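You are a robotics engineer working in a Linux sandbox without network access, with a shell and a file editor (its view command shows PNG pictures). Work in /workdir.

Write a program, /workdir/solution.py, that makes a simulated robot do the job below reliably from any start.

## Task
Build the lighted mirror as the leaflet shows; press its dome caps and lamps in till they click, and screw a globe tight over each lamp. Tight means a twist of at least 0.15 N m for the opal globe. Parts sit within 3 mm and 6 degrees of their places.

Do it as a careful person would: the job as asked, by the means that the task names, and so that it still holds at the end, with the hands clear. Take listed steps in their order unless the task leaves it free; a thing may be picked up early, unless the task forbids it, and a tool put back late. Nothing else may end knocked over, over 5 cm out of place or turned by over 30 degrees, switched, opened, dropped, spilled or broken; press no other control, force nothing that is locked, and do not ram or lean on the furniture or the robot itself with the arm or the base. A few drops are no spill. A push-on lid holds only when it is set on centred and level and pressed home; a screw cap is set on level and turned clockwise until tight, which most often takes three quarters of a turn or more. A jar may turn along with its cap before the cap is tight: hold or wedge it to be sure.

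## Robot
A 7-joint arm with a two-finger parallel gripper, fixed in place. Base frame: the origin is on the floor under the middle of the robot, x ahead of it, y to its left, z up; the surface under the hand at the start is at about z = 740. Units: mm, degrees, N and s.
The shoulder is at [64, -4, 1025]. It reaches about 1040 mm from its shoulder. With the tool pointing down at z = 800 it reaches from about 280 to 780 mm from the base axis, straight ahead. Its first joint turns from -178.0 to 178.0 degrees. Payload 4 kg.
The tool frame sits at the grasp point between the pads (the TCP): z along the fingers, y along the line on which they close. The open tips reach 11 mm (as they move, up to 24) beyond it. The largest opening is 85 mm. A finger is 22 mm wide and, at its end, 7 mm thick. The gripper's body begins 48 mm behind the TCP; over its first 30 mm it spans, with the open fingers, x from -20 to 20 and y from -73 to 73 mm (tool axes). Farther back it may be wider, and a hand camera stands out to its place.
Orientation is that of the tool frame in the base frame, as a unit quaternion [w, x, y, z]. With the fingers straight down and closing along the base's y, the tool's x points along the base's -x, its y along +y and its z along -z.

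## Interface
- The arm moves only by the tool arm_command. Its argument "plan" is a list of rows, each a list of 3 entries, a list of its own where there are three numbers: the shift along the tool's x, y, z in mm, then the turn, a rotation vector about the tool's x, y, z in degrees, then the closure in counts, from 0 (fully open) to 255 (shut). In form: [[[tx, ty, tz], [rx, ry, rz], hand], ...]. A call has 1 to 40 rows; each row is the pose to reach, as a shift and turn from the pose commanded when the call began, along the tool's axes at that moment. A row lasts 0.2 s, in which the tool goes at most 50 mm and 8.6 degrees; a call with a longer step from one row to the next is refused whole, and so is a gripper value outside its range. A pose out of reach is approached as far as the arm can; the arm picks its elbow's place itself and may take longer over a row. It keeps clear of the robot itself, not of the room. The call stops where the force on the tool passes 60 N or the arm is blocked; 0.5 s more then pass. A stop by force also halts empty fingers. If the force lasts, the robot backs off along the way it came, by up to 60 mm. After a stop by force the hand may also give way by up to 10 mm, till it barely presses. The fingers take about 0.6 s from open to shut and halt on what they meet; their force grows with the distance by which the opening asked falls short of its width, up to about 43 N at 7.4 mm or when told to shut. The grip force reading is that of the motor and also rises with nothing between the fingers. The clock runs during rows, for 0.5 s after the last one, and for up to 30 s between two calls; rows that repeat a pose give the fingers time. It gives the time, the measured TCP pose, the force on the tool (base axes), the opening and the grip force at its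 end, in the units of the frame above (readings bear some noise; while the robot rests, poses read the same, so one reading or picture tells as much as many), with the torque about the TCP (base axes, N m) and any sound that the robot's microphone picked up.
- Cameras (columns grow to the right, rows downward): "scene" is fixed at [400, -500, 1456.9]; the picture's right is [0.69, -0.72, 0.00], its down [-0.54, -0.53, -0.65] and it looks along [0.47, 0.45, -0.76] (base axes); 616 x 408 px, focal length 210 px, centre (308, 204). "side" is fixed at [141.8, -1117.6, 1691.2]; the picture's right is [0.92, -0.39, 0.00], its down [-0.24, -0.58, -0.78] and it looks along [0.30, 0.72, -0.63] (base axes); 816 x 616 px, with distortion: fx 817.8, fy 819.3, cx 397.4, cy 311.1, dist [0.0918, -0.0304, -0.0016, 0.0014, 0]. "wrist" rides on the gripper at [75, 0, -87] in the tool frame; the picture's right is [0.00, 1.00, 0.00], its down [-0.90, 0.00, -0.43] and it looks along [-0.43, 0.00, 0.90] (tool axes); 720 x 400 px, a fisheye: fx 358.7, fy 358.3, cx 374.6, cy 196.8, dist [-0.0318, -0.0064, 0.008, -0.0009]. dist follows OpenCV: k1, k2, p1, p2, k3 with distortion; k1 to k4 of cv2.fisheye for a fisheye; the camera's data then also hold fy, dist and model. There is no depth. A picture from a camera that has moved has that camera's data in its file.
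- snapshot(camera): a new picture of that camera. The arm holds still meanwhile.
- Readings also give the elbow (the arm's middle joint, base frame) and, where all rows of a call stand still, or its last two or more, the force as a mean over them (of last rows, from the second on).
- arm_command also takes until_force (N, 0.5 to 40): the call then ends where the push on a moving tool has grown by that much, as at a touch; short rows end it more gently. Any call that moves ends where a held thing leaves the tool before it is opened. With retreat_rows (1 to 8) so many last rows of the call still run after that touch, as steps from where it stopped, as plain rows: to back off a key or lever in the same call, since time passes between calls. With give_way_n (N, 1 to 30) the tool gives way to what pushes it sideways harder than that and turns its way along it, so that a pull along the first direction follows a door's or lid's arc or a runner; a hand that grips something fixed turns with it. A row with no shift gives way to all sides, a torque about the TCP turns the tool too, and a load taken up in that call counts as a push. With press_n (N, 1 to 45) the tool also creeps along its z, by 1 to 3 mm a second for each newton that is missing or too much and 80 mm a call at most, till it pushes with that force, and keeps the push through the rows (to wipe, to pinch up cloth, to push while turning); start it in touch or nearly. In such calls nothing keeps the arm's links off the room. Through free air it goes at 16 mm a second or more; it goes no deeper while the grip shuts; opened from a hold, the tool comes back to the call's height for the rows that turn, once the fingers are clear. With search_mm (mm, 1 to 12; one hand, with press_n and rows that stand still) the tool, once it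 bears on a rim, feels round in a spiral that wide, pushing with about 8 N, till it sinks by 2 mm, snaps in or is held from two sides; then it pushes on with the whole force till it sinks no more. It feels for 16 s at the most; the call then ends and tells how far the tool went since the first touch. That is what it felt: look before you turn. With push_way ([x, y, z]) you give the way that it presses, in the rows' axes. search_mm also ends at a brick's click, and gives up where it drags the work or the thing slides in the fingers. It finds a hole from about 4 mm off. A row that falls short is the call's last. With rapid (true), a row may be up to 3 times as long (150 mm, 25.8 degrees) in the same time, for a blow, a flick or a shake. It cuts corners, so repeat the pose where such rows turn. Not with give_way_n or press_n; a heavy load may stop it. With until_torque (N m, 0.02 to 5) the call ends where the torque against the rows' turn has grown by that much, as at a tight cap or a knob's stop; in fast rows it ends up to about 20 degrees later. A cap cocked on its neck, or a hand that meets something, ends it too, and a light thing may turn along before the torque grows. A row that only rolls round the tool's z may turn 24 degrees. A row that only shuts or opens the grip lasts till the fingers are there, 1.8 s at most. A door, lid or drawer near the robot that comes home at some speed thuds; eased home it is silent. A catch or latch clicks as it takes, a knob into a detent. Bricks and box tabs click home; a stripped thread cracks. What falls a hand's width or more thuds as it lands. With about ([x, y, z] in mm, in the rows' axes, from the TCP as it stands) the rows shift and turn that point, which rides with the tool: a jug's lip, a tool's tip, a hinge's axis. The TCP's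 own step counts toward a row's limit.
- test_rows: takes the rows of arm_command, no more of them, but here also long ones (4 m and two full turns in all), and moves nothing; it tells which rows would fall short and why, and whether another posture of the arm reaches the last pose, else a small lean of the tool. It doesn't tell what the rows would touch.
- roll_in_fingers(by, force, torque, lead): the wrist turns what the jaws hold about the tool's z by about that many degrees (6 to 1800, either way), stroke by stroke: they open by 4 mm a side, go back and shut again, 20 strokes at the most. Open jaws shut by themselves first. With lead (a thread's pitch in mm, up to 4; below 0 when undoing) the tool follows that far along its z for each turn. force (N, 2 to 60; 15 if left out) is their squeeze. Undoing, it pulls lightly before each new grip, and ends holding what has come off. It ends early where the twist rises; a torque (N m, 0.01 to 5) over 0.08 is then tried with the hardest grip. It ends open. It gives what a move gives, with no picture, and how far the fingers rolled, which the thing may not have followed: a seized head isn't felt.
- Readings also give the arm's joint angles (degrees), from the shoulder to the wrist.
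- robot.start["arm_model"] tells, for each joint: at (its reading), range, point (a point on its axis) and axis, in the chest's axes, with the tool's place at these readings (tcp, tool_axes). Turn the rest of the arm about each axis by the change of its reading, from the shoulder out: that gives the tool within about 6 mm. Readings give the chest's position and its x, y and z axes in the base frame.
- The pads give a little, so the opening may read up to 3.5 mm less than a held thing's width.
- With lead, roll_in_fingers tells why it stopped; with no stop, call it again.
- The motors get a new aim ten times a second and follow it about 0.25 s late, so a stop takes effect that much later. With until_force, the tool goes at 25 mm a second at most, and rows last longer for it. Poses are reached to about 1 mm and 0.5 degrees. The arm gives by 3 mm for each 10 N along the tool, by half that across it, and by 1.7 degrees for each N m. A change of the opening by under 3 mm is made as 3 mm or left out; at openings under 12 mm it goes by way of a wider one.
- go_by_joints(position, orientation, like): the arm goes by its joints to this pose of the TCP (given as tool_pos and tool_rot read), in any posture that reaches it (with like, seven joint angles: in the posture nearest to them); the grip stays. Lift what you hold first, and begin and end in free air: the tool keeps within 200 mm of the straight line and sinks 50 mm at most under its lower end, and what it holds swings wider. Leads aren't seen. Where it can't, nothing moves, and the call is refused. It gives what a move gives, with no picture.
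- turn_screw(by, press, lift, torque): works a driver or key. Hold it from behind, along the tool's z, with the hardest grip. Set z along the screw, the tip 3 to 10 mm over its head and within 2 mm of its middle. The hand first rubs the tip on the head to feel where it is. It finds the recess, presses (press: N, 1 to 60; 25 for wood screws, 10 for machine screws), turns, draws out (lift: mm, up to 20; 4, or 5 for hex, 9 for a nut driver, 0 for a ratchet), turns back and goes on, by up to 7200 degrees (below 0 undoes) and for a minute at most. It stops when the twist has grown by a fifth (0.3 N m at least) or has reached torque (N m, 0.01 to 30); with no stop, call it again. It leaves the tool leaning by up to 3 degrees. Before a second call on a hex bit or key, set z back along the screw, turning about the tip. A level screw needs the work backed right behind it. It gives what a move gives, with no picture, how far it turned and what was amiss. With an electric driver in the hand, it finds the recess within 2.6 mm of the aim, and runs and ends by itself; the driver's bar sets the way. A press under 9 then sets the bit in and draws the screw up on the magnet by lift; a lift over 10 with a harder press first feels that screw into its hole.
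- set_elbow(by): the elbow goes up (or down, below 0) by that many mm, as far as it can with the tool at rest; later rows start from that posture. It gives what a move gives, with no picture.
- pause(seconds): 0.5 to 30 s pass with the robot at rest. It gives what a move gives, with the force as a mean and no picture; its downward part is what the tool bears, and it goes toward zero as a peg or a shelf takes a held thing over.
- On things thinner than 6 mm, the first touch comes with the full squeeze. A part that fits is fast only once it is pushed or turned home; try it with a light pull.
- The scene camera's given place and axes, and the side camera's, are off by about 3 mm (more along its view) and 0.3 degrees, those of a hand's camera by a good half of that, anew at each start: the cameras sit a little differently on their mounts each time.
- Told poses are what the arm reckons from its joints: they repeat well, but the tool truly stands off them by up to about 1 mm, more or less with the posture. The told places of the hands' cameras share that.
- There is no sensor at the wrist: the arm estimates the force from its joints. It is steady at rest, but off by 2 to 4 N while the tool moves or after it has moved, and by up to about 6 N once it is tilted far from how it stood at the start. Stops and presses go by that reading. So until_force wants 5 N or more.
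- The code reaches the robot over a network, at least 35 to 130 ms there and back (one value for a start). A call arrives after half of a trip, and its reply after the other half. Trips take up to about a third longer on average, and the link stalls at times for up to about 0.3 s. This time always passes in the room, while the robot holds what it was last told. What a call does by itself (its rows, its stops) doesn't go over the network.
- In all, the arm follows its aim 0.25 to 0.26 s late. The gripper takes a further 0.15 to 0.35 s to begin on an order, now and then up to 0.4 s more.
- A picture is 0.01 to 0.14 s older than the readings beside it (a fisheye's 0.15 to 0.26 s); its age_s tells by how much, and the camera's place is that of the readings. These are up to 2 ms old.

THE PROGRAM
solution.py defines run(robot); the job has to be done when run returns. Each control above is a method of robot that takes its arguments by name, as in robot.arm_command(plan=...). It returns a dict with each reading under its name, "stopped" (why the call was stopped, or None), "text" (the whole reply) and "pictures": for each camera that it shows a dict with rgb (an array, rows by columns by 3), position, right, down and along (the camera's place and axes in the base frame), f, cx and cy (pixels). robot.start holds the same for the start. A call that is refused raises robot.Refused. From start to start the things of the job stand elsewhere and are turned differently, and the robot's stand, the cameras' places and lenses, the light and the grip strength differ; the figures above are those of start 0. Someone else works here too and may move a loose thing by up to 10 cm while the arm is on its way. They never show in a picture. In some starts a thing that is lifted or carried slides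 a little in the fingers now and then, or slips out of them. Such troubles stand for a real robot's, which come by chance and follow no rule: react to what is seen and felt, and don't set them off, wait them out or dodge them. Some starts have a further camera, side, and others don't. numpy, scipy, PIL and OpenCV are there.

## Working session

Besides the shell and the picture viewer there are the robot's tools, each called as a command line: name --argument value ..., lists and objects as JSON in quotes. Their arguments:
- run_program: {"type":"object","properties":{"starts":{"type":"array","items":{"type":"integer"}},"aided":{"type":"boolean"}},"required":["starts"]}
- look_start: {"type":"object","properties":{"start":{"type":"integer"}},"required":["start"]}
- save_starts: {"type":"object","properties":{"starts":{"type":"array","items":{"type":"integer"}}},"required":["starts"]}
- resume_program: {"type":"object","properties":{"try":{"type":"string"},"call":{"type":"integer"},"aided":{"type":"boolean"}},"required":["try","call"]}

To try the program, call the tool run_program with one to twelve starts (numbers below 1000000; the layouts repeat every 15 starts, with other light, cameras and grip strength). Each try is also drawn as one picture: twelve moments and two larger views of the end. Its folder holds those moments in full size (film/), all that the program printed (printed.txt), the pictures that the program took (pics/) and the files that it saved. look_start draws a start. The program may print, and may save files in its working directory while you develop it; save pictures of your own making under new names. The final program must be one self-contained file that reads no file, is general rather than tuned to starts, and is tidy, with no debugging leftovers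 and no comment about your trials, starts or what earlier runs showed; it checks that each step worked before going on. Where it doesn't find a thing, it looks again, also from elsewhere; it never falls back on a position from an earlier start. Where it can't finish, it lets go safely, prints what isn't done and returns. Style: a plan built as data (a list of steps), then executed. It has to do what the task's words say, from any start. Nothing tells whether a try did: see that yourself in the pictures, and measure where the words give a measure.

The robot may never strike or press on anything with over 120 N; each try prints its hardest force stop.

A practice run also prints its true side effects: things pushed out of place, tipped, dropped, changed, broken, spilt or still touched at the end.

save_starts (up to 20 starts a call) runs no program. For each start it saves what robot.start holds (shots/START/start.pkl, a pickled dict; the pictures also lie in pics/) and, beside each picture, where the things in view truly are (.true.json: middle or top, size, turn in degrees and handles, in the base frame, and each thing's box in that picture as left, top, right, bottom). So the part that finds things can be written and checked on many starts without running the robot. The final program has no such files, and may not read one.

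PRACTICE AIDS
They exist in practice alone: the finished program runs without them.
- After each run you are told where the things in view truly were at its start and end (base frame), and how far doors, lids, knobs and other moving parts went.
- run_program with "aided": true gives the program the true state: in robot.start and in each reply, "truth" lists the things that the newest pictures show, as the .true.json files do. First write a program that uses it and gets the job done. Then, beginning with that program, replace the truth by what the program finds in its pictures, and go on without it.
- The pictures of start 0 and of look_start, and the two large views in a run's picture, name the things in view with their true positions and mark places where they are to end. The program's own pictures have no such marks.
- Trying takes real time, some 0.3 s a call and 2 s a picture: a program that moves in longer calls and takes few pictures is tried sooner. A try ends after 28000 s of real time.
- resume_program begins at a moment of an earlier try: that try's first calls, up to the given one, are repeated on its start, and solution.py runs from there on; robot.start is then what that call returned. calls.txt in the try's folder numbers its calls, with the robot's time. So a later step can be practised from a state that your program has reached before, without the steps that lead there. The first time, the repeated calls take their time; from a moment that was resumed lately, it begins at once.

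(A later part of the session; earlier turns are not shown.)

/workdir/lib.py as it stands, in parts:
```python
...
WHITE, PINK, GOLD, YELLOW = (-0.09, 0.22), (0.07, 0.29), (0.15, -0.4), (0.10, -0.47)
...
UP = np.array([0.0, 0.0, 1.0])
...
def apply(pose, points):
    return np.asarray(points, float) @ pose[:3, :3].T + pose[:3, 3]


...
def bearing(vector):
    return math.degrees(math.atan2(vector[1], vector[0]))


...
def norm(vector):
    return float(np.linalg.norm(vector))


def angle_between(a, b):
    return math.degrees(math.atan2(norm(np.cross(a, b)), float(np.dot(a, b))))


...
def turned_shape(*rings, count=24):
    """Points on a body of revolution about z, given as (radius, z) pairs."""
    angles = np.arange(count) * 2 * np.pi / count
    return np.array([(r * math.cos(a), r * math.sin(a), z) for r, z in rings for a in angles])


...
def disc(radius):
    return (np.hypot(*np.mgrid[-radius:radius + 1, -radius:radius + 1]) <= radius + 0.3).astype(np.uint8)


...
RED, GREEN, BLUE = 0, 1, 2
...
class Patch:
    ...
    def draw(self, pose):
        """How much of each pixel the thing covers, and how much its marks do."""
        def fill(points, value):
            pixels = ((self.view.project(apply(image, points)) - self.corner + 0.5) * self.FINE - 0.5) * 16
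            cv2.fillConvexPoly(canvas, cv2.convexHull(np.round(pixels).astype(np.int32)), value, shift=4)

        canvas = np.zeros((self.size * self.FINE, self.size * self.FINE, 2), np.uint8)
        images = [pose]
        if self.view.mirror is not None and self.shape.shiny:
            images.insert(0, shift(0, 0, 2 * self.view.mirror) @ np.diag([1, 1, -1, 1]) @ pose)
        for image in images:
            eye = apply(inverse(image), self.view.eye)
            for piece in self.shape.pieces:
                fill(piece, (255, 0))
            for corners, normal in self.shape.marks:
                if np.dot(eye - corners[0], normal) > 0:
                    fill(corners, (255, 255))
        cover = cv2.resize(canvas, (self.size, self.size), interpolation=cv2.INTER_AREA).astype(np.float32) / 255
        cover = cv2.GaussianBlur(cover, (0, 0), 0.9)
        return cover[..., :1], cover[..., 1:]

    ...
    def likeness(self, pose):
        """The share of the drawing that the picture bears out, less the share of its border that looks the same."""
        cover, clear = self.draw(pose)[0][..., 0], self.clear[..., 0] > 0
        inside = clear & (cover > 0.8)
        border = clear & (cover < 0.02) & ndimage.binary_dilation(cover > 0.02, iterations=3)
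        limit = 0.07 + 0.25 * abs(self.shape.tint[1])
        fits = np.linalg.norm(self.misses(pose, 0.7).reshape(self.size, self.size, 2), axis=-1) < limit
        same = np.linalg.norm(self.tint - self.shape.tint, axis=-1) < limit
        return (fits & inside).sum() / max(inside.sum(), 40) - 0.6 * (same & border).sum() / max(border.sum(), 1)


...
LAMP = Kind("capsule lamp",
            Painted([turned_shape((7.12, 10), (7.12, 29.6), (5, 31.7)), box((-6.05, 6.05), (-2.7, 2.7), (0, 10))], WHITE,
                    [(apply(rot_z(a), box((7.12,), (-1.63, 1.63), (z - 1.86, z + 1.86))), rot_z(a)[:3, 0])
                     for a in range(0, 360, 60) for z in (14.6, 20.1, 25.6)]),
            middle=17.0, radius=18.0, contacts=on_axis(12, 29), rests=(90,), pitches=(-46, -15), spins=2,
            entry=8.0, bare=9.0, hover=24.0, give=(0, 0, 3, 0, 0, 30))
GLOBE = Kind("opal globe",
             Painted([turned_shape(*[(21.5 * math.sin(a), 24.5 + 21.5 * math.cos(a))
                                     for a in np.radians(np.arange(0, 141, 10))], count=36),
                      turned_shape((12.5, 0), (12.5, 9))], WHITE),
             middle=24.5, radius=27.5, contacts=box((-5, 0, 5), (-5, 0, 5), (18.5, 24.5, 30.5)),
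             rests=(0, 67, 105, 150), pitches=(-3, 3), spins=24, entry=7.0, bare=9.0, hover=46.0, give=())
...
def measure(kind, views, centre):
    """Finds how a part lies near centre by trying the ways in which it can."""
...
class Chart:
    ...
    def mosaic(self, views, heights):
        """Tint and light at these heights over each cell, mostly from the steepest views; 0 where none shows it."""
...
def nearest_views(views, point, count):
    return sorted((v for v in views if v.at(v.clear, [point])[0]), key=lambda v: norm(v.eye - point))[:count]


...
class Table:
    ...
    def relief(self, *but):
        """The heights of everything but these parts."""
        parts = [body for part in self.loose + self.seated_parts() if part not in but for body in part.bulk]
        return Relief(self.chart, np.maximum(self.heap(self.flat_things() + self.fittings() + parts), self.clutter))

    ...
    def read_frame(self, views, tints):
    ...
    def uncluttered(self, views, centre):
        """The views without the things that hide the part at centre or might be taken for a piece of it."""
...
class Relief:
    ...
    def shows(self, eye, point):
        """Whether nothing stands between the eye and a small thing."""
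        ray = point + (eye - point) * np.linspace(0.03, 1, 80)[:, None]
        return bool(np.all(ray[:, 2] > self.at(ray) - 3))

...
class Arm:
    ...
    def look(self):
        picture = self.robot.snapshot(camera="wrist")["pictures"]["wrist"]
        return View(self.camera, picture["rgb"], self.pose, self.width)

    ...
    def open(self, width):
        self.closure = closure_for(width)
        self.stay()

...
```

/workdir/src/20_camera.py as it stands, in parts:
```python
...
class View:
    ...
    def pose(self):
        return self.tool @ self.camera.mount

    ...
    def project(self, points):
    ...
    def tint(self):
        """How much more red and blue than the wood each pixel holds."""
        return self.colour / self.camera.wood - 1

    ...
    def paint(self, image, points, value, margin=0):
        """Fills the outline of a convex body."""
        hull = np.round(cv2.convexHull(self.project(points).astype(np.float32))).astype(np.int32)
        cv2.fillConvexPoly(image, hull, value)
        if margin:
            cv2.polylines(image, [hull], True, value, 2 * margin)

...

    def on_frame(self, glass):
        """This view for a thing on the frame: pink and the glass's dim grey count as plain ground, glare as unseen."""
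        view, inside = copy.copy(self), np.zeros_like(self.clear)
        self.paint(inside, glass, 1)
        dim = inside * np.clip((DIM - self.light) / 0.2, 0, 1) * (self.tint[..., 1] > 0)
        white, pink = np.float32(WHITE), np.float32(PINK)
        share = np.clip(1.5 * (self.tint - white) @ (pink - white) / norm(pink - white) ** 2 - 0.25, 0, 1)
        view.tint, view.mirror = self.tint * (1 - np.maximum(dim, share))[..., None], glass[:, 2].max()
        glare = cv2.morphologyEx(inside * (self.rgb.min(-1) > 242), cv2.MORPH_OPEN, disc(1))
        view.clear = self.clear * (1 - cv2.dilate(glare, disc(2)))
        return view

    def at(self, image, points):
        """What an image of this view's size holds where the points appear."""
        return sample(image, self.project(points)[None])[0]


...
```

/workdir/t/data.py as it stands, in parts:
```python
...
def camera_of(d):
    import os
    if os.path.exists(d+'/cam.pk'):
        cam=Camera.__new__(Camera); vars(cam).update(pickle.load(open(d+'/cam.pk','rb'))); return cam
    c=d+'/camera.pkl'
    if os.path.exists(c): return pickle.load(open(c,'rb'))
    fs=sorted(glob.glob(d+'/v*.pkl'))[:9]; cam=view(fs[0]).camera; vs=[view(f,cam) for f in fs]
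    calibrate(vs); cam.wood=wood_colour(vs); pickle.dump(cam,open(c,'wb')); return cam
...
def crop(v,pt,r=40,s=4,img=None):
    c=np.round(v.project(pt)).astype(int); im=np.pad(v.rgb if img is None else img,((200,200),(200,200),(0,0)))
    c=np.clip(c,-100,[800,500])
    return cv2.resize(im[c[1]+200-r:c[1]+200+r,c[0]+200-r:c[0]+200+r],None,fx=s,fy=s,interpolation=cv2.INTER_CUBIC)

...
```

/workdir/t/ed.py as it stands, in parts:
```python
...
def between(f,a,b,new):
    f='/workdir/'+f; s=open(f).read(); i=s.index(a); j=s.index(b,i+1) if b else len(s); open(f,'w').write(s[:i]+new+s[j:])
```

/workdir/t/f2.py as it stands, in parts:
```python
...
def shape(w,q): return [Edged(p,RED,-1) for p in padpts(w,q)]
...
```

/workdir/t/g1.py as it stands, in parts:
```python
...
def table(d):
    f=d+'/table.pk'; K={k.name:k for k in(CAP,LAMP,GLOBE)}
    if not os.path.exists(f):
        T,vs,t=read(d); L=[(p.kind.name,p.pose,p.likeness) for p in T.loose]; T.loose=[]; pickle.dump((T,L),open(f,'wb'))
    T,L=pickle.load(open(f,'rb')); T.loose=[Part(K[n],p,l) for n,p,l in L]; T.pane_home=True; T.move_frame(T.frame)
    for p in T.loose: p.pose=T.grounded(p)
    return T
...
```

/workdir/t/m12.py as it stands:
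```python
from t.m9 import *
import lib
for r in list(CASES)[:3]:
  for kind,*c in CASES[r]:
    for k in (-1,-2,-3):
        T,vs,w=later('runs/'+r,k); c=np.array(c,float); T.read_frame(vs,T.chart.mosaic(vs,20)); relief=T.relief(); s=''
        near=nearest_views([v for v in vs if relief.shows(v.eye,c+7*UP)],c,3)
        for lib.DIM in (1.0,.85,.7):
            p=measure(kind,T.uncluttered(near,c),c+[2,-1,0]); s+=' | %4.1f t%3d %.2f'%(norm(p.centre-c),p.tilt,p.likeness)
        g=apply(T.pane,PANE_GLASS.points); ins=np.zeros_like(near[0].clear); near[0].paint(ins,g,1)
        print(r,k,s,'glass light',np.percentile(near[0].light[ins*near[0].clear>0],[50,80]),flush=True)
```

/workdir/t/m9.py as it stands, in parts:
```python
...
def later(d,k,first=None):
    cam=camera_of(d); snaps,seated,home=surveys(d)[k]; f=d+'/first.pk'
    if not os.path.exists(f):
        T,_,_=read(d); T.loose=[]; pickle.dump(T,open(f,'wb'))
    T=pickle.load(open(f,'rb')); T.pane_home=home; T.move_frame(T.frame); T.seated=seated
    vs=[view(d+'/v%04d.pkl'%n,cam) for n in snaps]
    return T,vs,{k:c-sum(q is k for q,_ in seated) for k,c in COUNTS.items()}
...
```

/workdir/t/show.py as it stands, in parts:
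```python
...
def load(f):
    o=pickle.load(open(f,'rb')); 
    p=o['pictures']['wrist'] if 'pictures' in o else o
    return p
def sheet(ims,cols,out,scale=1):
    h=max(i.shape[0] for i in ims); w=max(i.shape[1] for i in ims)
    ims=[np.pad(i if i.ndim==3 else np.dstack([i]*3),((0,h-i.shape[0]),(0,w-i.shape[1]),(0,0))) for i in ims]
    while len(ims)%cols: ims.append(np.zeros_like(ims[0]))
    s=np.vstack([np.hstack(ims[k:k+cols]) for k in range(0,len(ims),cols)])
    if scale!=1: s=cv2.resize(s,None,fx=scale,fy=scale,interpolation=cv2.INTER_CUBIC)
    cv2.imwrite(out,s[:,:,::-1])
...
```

```bash
cd /workdir && for a in "021_start44 673 677" "021_start32 526 528" "021_start44 1099 1102" "016_start14 837 840" "020_start29 200 203"; do set -- $a; echo "== $a"; W=170 t/lg.sh $1 $2 $3 | grep "^#"; done; sed -i 's/(DIM - self.light)/(0.9 - self.light)/' src/20_camera.py; sed -i '/^DIM = /d' src/05_sizes.py; ./mk.sh; timeout 200 python3 - <<'E'
from t.m9 import *
ims=[]
for r,k in (('021_start37',-2),('021_start40',-2)):
    kind,*c=CASES[r][0]; T,vs,w=later('runs/'+r,k); c=np.array(c,float); T.read_frame(vs,T.chart.mosaic(vs,20)); relief=T.relief()
    see=T.uncluttered(nearest_views([v for v in vs if relief.shows(v.eye,c+7*UP)],c,3),c); p=measure(kind,see,c+[2,-1,0])
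    for v in see:
        t=np.clip(np.dstack([v.tint[...,0]*400+128,v.clear*128,v.tint[...,1]*400+128]),0,255).astype(np.uint8); im=v.rgb.copy()
        for q in LAMP.look.pieces: cv2.polylines(im,[cv2.convexHull(np.round(v.project(apply(p.pose,q))).astype(np.int32))],True,(0,255,0))
        ims+=[crop(v,c,30,4,im),crop(v,c,30,4,t)]
sheet(ims,6,'v/a.png')
E
```

```text
== 021_start44 673 677
#673 go_b 0 t 1106.4 r1832 [366.8,-315.4,999.9] F [-0.1,-0.4,0.0] w 85.0 j [-53,14,-9,100,3,56,-2]
#675 38 t 1114.8 r1838 [384.5,477.5,1026.4] F [-1.4,-11.8,8.1] w 85.0 j [32,40,-50,65,32,79,-21]
#676 go_b 0 t 1118.7 r1840 [384.8,473.0,1015.4] F [-2.1,-12.5,-6.7] w 85.0 j [66,35,22,66,-13,77,9]
== 021_start32 526 528
#526 40 t 887.3 r1502 [364.5,558.5,1271.8] F [0.3,-0.5,1.6] w 85.1 j [54,32,-25,28,18,92,-11]
#527 11 t 890.1 r1504 [354.8,572.7,1026.8] F [-0.1,-10.1,9.0] w 85.1 j [54,45,-24,46,17,83,-8]
== 021_start44 1099 1102
#1099 set_ 0 {'by': 300} t 1825.0 r2805 [720.7,107.6,868.3] F [-0.4,-0.3,0.3] w 85.0 j [-7,46,-1,92,-73,35,113] out of reach,approached as far as the arm can: row 1
#1101 39 t 1833.6 r2813 [385.5,476.6,1025.5] F [-0.7,-10.7,6.2] w 85.0 j [66,33,20,66,-12,75,8]
== 016_start14 837 840
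#837 set_ 0 {'by': 300} t 1529.3 r2315 [833.7,102.3,849.6] F [0.0,-1.3,-3.8] w 56.4 j [24,81,39,8,-2,85,-80] out of reach,approached as far as the arm can: row 1
#839 40 t 1538.3 r2322 [391.9,476.9,1022.4] F [-1.6,-10.6,5.9] w 85.2 j [61,33,12,66,-8,74,5]
#840 1 t 1539.1 r2323 [391.9,476.9,1022.4] F [-1.9,-11.0,6.2] w 85.2 j [61,33,12,66,-8,74,5]
== 020_start29 200 203
#201 40 t 329.9 r579 [417.1,382.5,1328.3] F [0.0,-0.7,1.0] w 85.2 j [38,20,-18,34,7,101,-23]
#202 15 t 333.5 r581 [386.0,476.6,1022.8] F [-0.4,-9.8,6.4] w 85.2 j [45,34,-20,66,11,74,-8]
```

View /workdir/v/a.png

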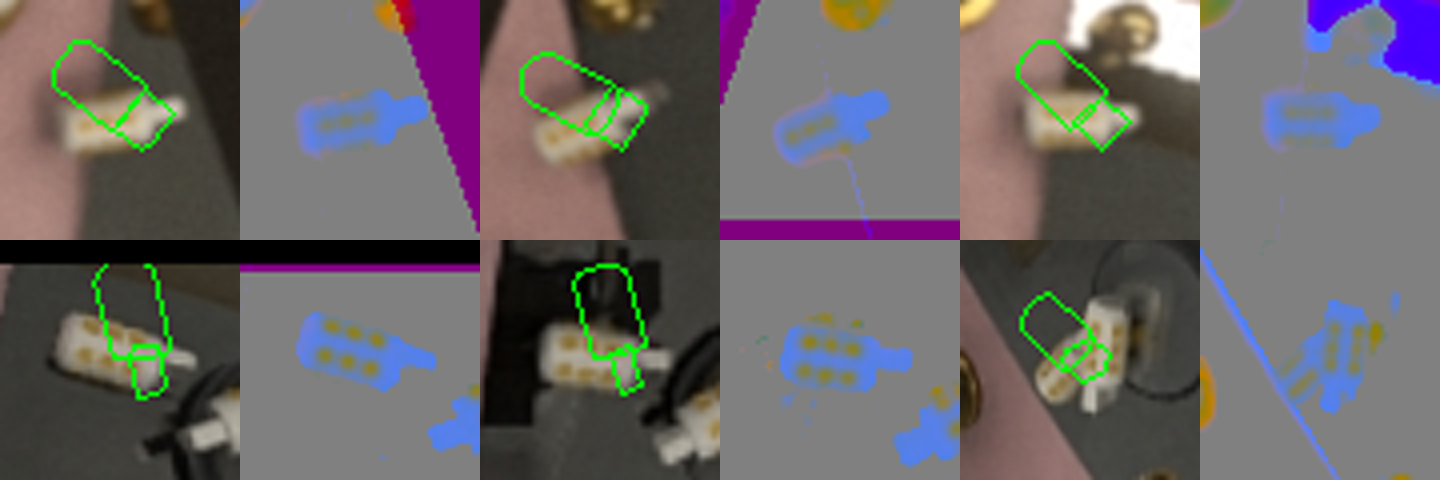

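```bash
cd /workdir && python3 - <<'E'
from t.ed import *
between('src/20_camera.py','    def on_frame(self, glass):','    def at(self, image, points):','''    def on_frame(self, glass):
        """This view for a thing on the frame: white things become plain white, all else ground, and glare unseen."""
        view, inside = copy.copy(self), np.zeros_like(self.clear)
        self.paint(inside, glass, 1)
        white, to_pink = np.float32(WHITE), np.subtract(PINK, WHITE, dtype=np.float32)
        doubts = [inside * (0.9 - self.light) / 0.2, 1.5 * (self.tint - white) @ to_pink / norm(to_pink) ** 2 - 0.25,
                  1 - self.tint[..., 1] / 0.12]
        share = cv2.morphologyEx(1 - np.clip(np.max(doubts, 0), 0, 1).astype(np.float32), cv2.MORPH_CLOSE, disc(3))
        view.tint, view.mirror = share[..., None] * white, glass[:, 2].max()
        glare = cv2.morphologyEx(inside * (self.rgb.min(-1) > 242), cv2.MORPH_OPEN, disc(1))
        view.clear = self.clear * (1 - cv2.dilate(glare, disc(2)))
        return view

''')
sub('src/25_fitting.py',"            for corners, normal in self.shape.marks:\n","            for corners, normal in self.shape.marks if self.view.mirror is None else ():\n")
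sub('src/25_fitting.py',"""        return (fits & inside).sum() / max(inside.sum(), 40) - 0.6 * (same & border).sum() / max(border.sum(), 1)
""","""        area = max(inside.sum(), 0.35 * (cover > 0.8).sum(), 40)
        return (fits & inside).sum() / area - 0.6 * (same & border).sum() / max(border.sum(), 1)
""")
E
./mk.sh; sed -i 's/for lib.DIM in (1.0,.85,.7):/for _ in (0,):/' t/m12.py; timeout 500 python3 -m t.m12; cat > t/g3.py <<'E'
# hole ratios for globes
from t.m9 import *
def ratios(views,part):
    out=[]
    for view in views:
        a=angle_between(view.eye-part.pose[:3,3],-part.pose[:3,2])
        if a<60:
            hole,body=(view.at(view.rgb[...,RED],apply(part.pose,turned_shape(r))) for r in((3.,0),(15.,30)))
            out.append((round(a),round(float(np.median(hole)/np.percentile(body,35)),2)))
    return out
import lib
he=lib.hole_evidence; lib.hole_evidence=lambda v,p:0
for r,k,c in (('021_start43',-1,(542,-150,788)),('021_start43',-2,(542,-150,788)),('021_start43',-3,(542,-150,788))):
    T,vs,w=later('runs/'+r,k); c=np.array(c,float); T.read_frame(vs,T.chart.mosaic(vs,20)); relief=T.relief()
    see=T.uncluttered(nearest_views([v for v in vs if relief.shows(v.eye,c+7*UP)],c,3),c); p=measure(GLOBE,see,c)
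    print(r,(p.centre-c).round(1),round(p.tilt),round(bearing(p.pose[:3,2])),round(p.likeness,2),ratios(see,p))
for d in ('016_start13','016_start14','016_start10','021_start42'):
    d='runs/'+d; T=table(d) if 0 else later(d,0)[0]; cam=camera_of(d); fs=sorted(glob.glob(d+'/v*.pkl')); tags=[pickle.load(open(f,'rb'))['tag'] for f in fs]
    idx=[i for i in range(len(fs)-1) if tags[i].startswith('part globe') and tags[i+1]==tags[i]][-7:]
    for i in idx:
        vs=[view(f,cam) for f in fs[i:i+2]]; c=np.array(tags[i].split()[2:],float); see=T.uncluttered(vs,c); p=measure(GLOBE,see,c)
        ts=[x for x in vs[1].truth+vs[0].truth if 'globe' in x['name'] and norm(x['centre']-c)<20]
        print(d[5:],fs[i][-8:-4],round(p.tilt),round(p.likeness,2),ratios(see,p),ts and ts[0]['tilt'])
E
timeout 500 python3 -m t.g3
```

```text
021_start37 -1  |  4.5 t 93 0.97 glass light [0.53 0.56]
021_start37 -2  |  2.9 t 88 0.99 glass light [0.58 0.81]
021_start37 -3  |  4.2 t 94 0.86 glass light [0.54 0.58]
021_start40 -1  |  5.5 t 87 0.95 glass light [0.55 0.69]
021_start40 -2  |  2.0 t 86 0.89 glass light [0.59 0.64]
021_start40 -3  |  3.1 t 83 0.86 glass light [0.49 0.61]
021_start40 -1  |  3.5 t 92 0.92 glass light [0.55 0.69]
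021_start40 -2  |  7.2 t 95 0.92 glass light [0.59 0.64]
021_start40 -3  |  5.9 t 94 0.93 glass light [0.49 0.61]
021_start33 -1  |  4.6 t 97 0.97 glass light [0.55 0.59]
021_start33 -2  |  3.5 t 89 0.94 glass light [0.5  0.54]
021_start33 -3  |  3.9 t 93 0.96 glass light [0.56 0.6 ]
021_start43 [0.  1.3 4.9] 62 45 0.97 []
021_start43 [0.3 0.7 3.8] 0 0 0.77 []
021_start43 [0.5 0.6 5.6] 59 41 0.87 []
016_start13 0956 0 0.87 [] []
016_start13 1019 151 0.98 [(34, 0.26), (55, 0.53)] []
016_start13 1083 151 0.98 [(47, 0.27), (38, 0.35)] []
016_start13 1157 0 0.86 [] []
016_start13 1226 153 0.98 [(46, 0.31), (59, 0.62)] []
016_start13 1292 152 0.99 [(44, 0.39), (49, 0.45)] []
016_start13 1357 148 0.99 [(32, 0.31)] []
016_start14 0894 72 0.82 [] 90
016_start14 0905 70 1.0 [] 90
016_start14 0953 141 0.32 [(53, 0.86)] []
016_start14 1000 79 0.99 [] 90
016_start14 1026 87 0.97 [] 90
016_start14 1094 81 0.98 [] 90
016_start14 1115 0 1.0 [] 0
016_start10 0910 115 0.87 [] 0
016_start10 0955 0 0.93 [] 0
016_start10 1004 0 0.96 [] 0
016_start10 1049 0 0.95 [] 0
016_start10 1100 0 0.96 [] 0
016_start10 1145 147 0.95 [(40, 0.99), (21, 1.23)] 0
016_start10 1194 139 0.94 [] 0
021_start42 1014 62 0.99 [] []
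021_start42 1059 63 0.99 [] []
021_start42 1106 162 0.98 [(32, 1.17)] []
021_start42 1152 163 0.92 [(53, 0.68), (33, 1.16)] []
021_start42 1197 0 0.69 [] []
021_start42 1245 0 0.96 [] []
021_start42 1291 130 0.94 [(26, 1.37), (38, 1.15)] []
```

```bash
cd /workdir && wc src/*.py && cat mk.sh
```

```text
   19    72   492 src/00_head.py
   27   247  1560 src/05_sizes.py
  124   420  3318 src/10_geometry.py
   49   314  2114 src/15_hand.py
  115   614  5318 src/20_camera.py
  189  1248 10155 src/25_fitting.py
  171  1113  8539 src/30_things.py
  375  2455 21008 src/35_table.py
  235  1289 11331 src/50_arm.py
  277  1904 15340 src/55_planner.py
  413  1932 18220 src/60_job.py
 1994 11608 97395 total
#!/bin/bash
# usage: ./mk.sh [dev files appended]
cd /workdir; python3 - "$@" <<'P'
import sys,glob
parts=[open(f).read().strip('\n') for f in sorted(glob.glob('src/*.py'))]
open('lib.py','w').write('\n\n\n'.join(parts)+'\n')
open('solution.py','w').write('\n\n\n'.join(parts+[open(f).read().strip('\n') for f in sys.argv[1:]])+'\n')
P
python3 -m py_compile solution.py
```

```bash
cd /workdir && cat src/00_head.py src/05_sizes.py src/10_geometry.py src/15_hand.py
```

```text
"""Builds the lighted mirror: pane, dome caps, capsule lamps, opal globes.

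Lengths are in mm, angles in degrees, and a pose is a 4 x 4 matrix in the base frame.
"""
import copy
import itertools
import math
from dataclasses import dataclass
from functools import cached_property, lru_cache

import cv2
import numpy as np
from scipy import ndimage
from scipy.optimize import least_squares
from scipy.spatial.transform import Rotation


class Trouble(Exception):
    """A step did not work."""
# ---------------------------------------------------------------- sizes

UPPER_ARM, FOREARM, WRIST_TO_TCP = 420.8, 314.3, 309.5
FULL_SPAN = 735.0                       # from the shoulder to the wrist of the stretched arm
PAD_HALF, PAD_LENGTH = 11.0, 37.5
LENS_RADIUS, PALM_ROW = 1.0, 0.47       # where the fisheye's picture ends, in focal lengths from its centre
PITCHES = np.arange(-45, 61, 7.5)       # at which the hand can work close to the table

# The frame's axes: x away from the switch, z up from the table.
TABLE_GUESS = 740.0
FRAME_HALF, FRAME_TOP, PANEL_HALF = (120, 150), 22.0, (90.1, 70.1)
PINS = [(80, 60), (80, -60), (-80, 60), (-80, -60)]
SOCKETS = [(82, -114), (82, 114), (0, -114), (0, 114), (-82, -114), (-82, 114)]
PIN_TOP = SOCKET_TOP = 34.0
SEAT_HEIGHT = 26.0                      # of the foot of a cap, lamp or globe that is home
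PANE_HALF, PANE_THICK = (95, 75), 4.0
BOSS_AT, BOSS_RADIUS, BOSS_TOP = -41.0, 24.8, 22.0
BOARD_HALF, BOARD_TOP = (114, 114), 8.0
RIB_AT, RIB_HALF, RIB_TOP = 54.0, (5, 66), 16.0     # the pane lies on two ribs of its board
RACK_HALF, RACK_TOP, RACK_TO_TRAY = (9.2, 102.3), 20.0, 81.0
PEGS = [(x, y) for x in (4, 78) for y in (-74, 0, 74)]
LEAFLET_HALF, LEAFLET_FOOT, LEAFLET_LENGTH, LEAFLET_LEAN = 210.0, 192.0, 303.0, 28.0
THREAD_PITCH, THREAD_ANGLE = 2.0, 1090.0

# Tints: how much more red and blue than the wood a thing holds.
WHITE, PINK, GOLD, YELLOW = (-0.09, 0.22), (0.07, 0.29), (0.15, -0.4), (0.10, -0.47)
CLOTH_RED = -0.27                       # only the blue cloth holds less red than this
# ---------------------------------------------------------------- geometry

UP = np.array([0.0, 0.0, 1.0])


def rot(vector):
    """The pose that turns by a rotation vector."""
    pose = np.eye(4)
    pose[:3, :3] = cv2.Rodrigues(np.radians(np.asarray(vector, float)))[0]
    return pose


def rot_x(angle):
    return rot([angle, 0, 0])


def rot_y(angle):
    return rot([0, angle, 0])


def rot_z(angle):
    return rot([0, 0, angle])


def shift(x, y, z):
    pose = np.eye(4)
    pose[:3, 3] = x, y, z
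    return pose


def flat_pose(x, y, z, yaw):
    return shift(x, y, z) @ rot_z(yaw)


def inverse(pose):
    return np.linalg.inv(pose)


def apply(pose, points):
    return np.asarray(points, float) @ pose[:3, :3].T + pose[:3, 3]


def turn_of(pose):
    """The rotation vector of a pose."""
    return Rotation.from_matrix(pose[:3, :3]).as_rotvec(degrees=True)


def nudge(six):
    """The pose made of a shift (three numbers) and a rotation vector (three more)."""
    return shift(*six[:3]) @ rot(six[3:6])


def raised(pose, by):
    return shift(0, 0, by) @ pose


def turned_at(pose, turn, point):
    """The pose after a turn (base axes) about a point."""
    return shift(*point) @ turn @ shift(*-np.asarray(point)) @ pose


def bearing(vector):
    return math.degrees(math.atan2(vector[1], vector[0]))


def wrap(angle, period=360.0):
    return (angle + period / 2) % period - period / 2


def norm(vector):
    return float(np.linalg.norm(vector))


def angle_between(a, b):
    return math.degrees(math.atan2(norm(np.cross(a, b)), float(np.dot(a, b))))


def swing(a, b):
    """The least turn that takes direction a to direction b."""
    axis = np.cross(a, b)
    if norm(axis) < 1e-9:
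        axis = np.array([1.0, 0.0, 0.0])
    return rot(axis / norm(axis) * angle_between(a, b))


def hand_turn(heading, pitch=0.0):
    """Fingers down with the camera toward heading; a positive pitch lifts the camera's side."""
    return rot_z(heading) @ rot_y(-pitch) @ rot_x(180)


def lean_and_heading(pose):
    """Splits a tool pose into its lean from the vertical (a rotation vector) and its heading."""
    lean = swing(-UP, pose[:3, 2])
    return turn_of(lean), bearing((lean.T @ pose)[:3, 0])


def box(xs, ys, zs):
    """The corners of a box given by three ranges."""
    return np.array([(x, y, z) for x in xs for y in ys for z in zs], float)


def turned_shape(*rings, count=24):
    """Points on a body of revolution about z, given as (radius, z) pairs."""
    angles = np.arange(count) * 2 * np.pi / count
    return np.array([(r * math.cos(a), r * math.sin(a), z) for r, z in rings for a in angles])


def slab(half, *zs):
    return box((-half[0], half[0]), (-half[1], half[1]), zs)


def dotted(pieces, spacing):
    """Points all over convex pieces, no two in one cube of the spacing's size."""
    shares = np.linspace(0, 1, 25)[:, None, None, None]
    points = np.vstack(list(pieces) + [(p[:, None] * shares + p * (1 - shares)).reshape(-1, 3) for p in pieces])
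    return points[np.unique(np.round(points / spacing), axis=0, return_index=True)[1]]


def disc(radius):
    return (np.hypot(*np.mgrid[-radius:radius + 1, -radius:radius + 1]) <= radius + 0.3).astype(np.uint8)


def shrunk(mask, cells):
    return cv2.erode(mask.astype(np.uint8), disc(cells), borderValue=0) > 0
# ---------------------------------------------------------------- the hand's shape (tool axes)

def tip_of(width):
    """How far the finger tips reach beyond the TCP."""
    return 24.2 - 57.15 * (1 - math.cos(math.asin((width / 2 - 5.3) / 57.15)))


def both_sides(pieces):
    return [piece * [1, side, 1] for piece in pieces for side in (1, -1)]


def pads(width):
    """The pads as they look, with their bevelled tips."""
    face = (10.93, -PAD_LENGTH), (10.93, -3.5), (8.1, 0)
    return both_sides([np.array([(side * x, width / 2 + y, tip_of(width) + z)
                                 for x, z in face for side in (1, -1) for y in (0.13, 6.68)])])


def finger_pieces(width):
    """The fingers as convex pieces, each given by its corners."""
    inner, tip = width / 2, tip_of(width)

    def prism(half, *corners):
        return np.array([(x, y, z) for x in (-half, half) for y, z in corners])

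    knuckle = 62 + width * 0.08, -64 - width * 0.28
    return pads(width) + both_sides([
        prism(7.5, (inner + 7, tip - 3), (inner + 12, tip - 3), (inner + 14.5, tip - 7), (inner + 30, tip - 43),
              (inner + 7, tip - 43)),
        prism(14, (inner + 2, tip - 35), (inner + 14, tip - 35), (inner + 30, tip - 41), (inner + 33, tip - 47),
              knuckle, (inner + 2, tip - 55)),
        prism(20, (inner + 1, tip - 50), (inner + 15, tip - 50), (knuckle[0] - 8, knuckle[1] - 12), (6, -90))])


BODY = [box((-20, 20), (-43, 43), (-48, -78)),
        turned_shape((42, -78), (42, -150), count=12),
        box((-56, 0), (-25, 25), (-85, -125)),
        box((0, 97), (-22, 22), (-84, -120)),
        box((0, 80), (-47, 47), (-135, -175)),
        turned_shape((47, -150), (47, -360), count=8)]


@lru_cache(maxsize=None)
def hand_points(width):
    """Points on the finger tips, and on all the rest of the hand."""
    tip = tip_of(width)
    full_pads = both_sides([box((-PAD_HALF, PAD_HALF), (width / 2, width / 2 + 7), (tip, tip - PAD_LENGTH))])
    pieces = finger_pieces(width)
    return dotted(full_pads + pieces[2:4], 3.5), np.vstack([dotted(pieces[4:], 10), dotted(BODY, 20)])
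```

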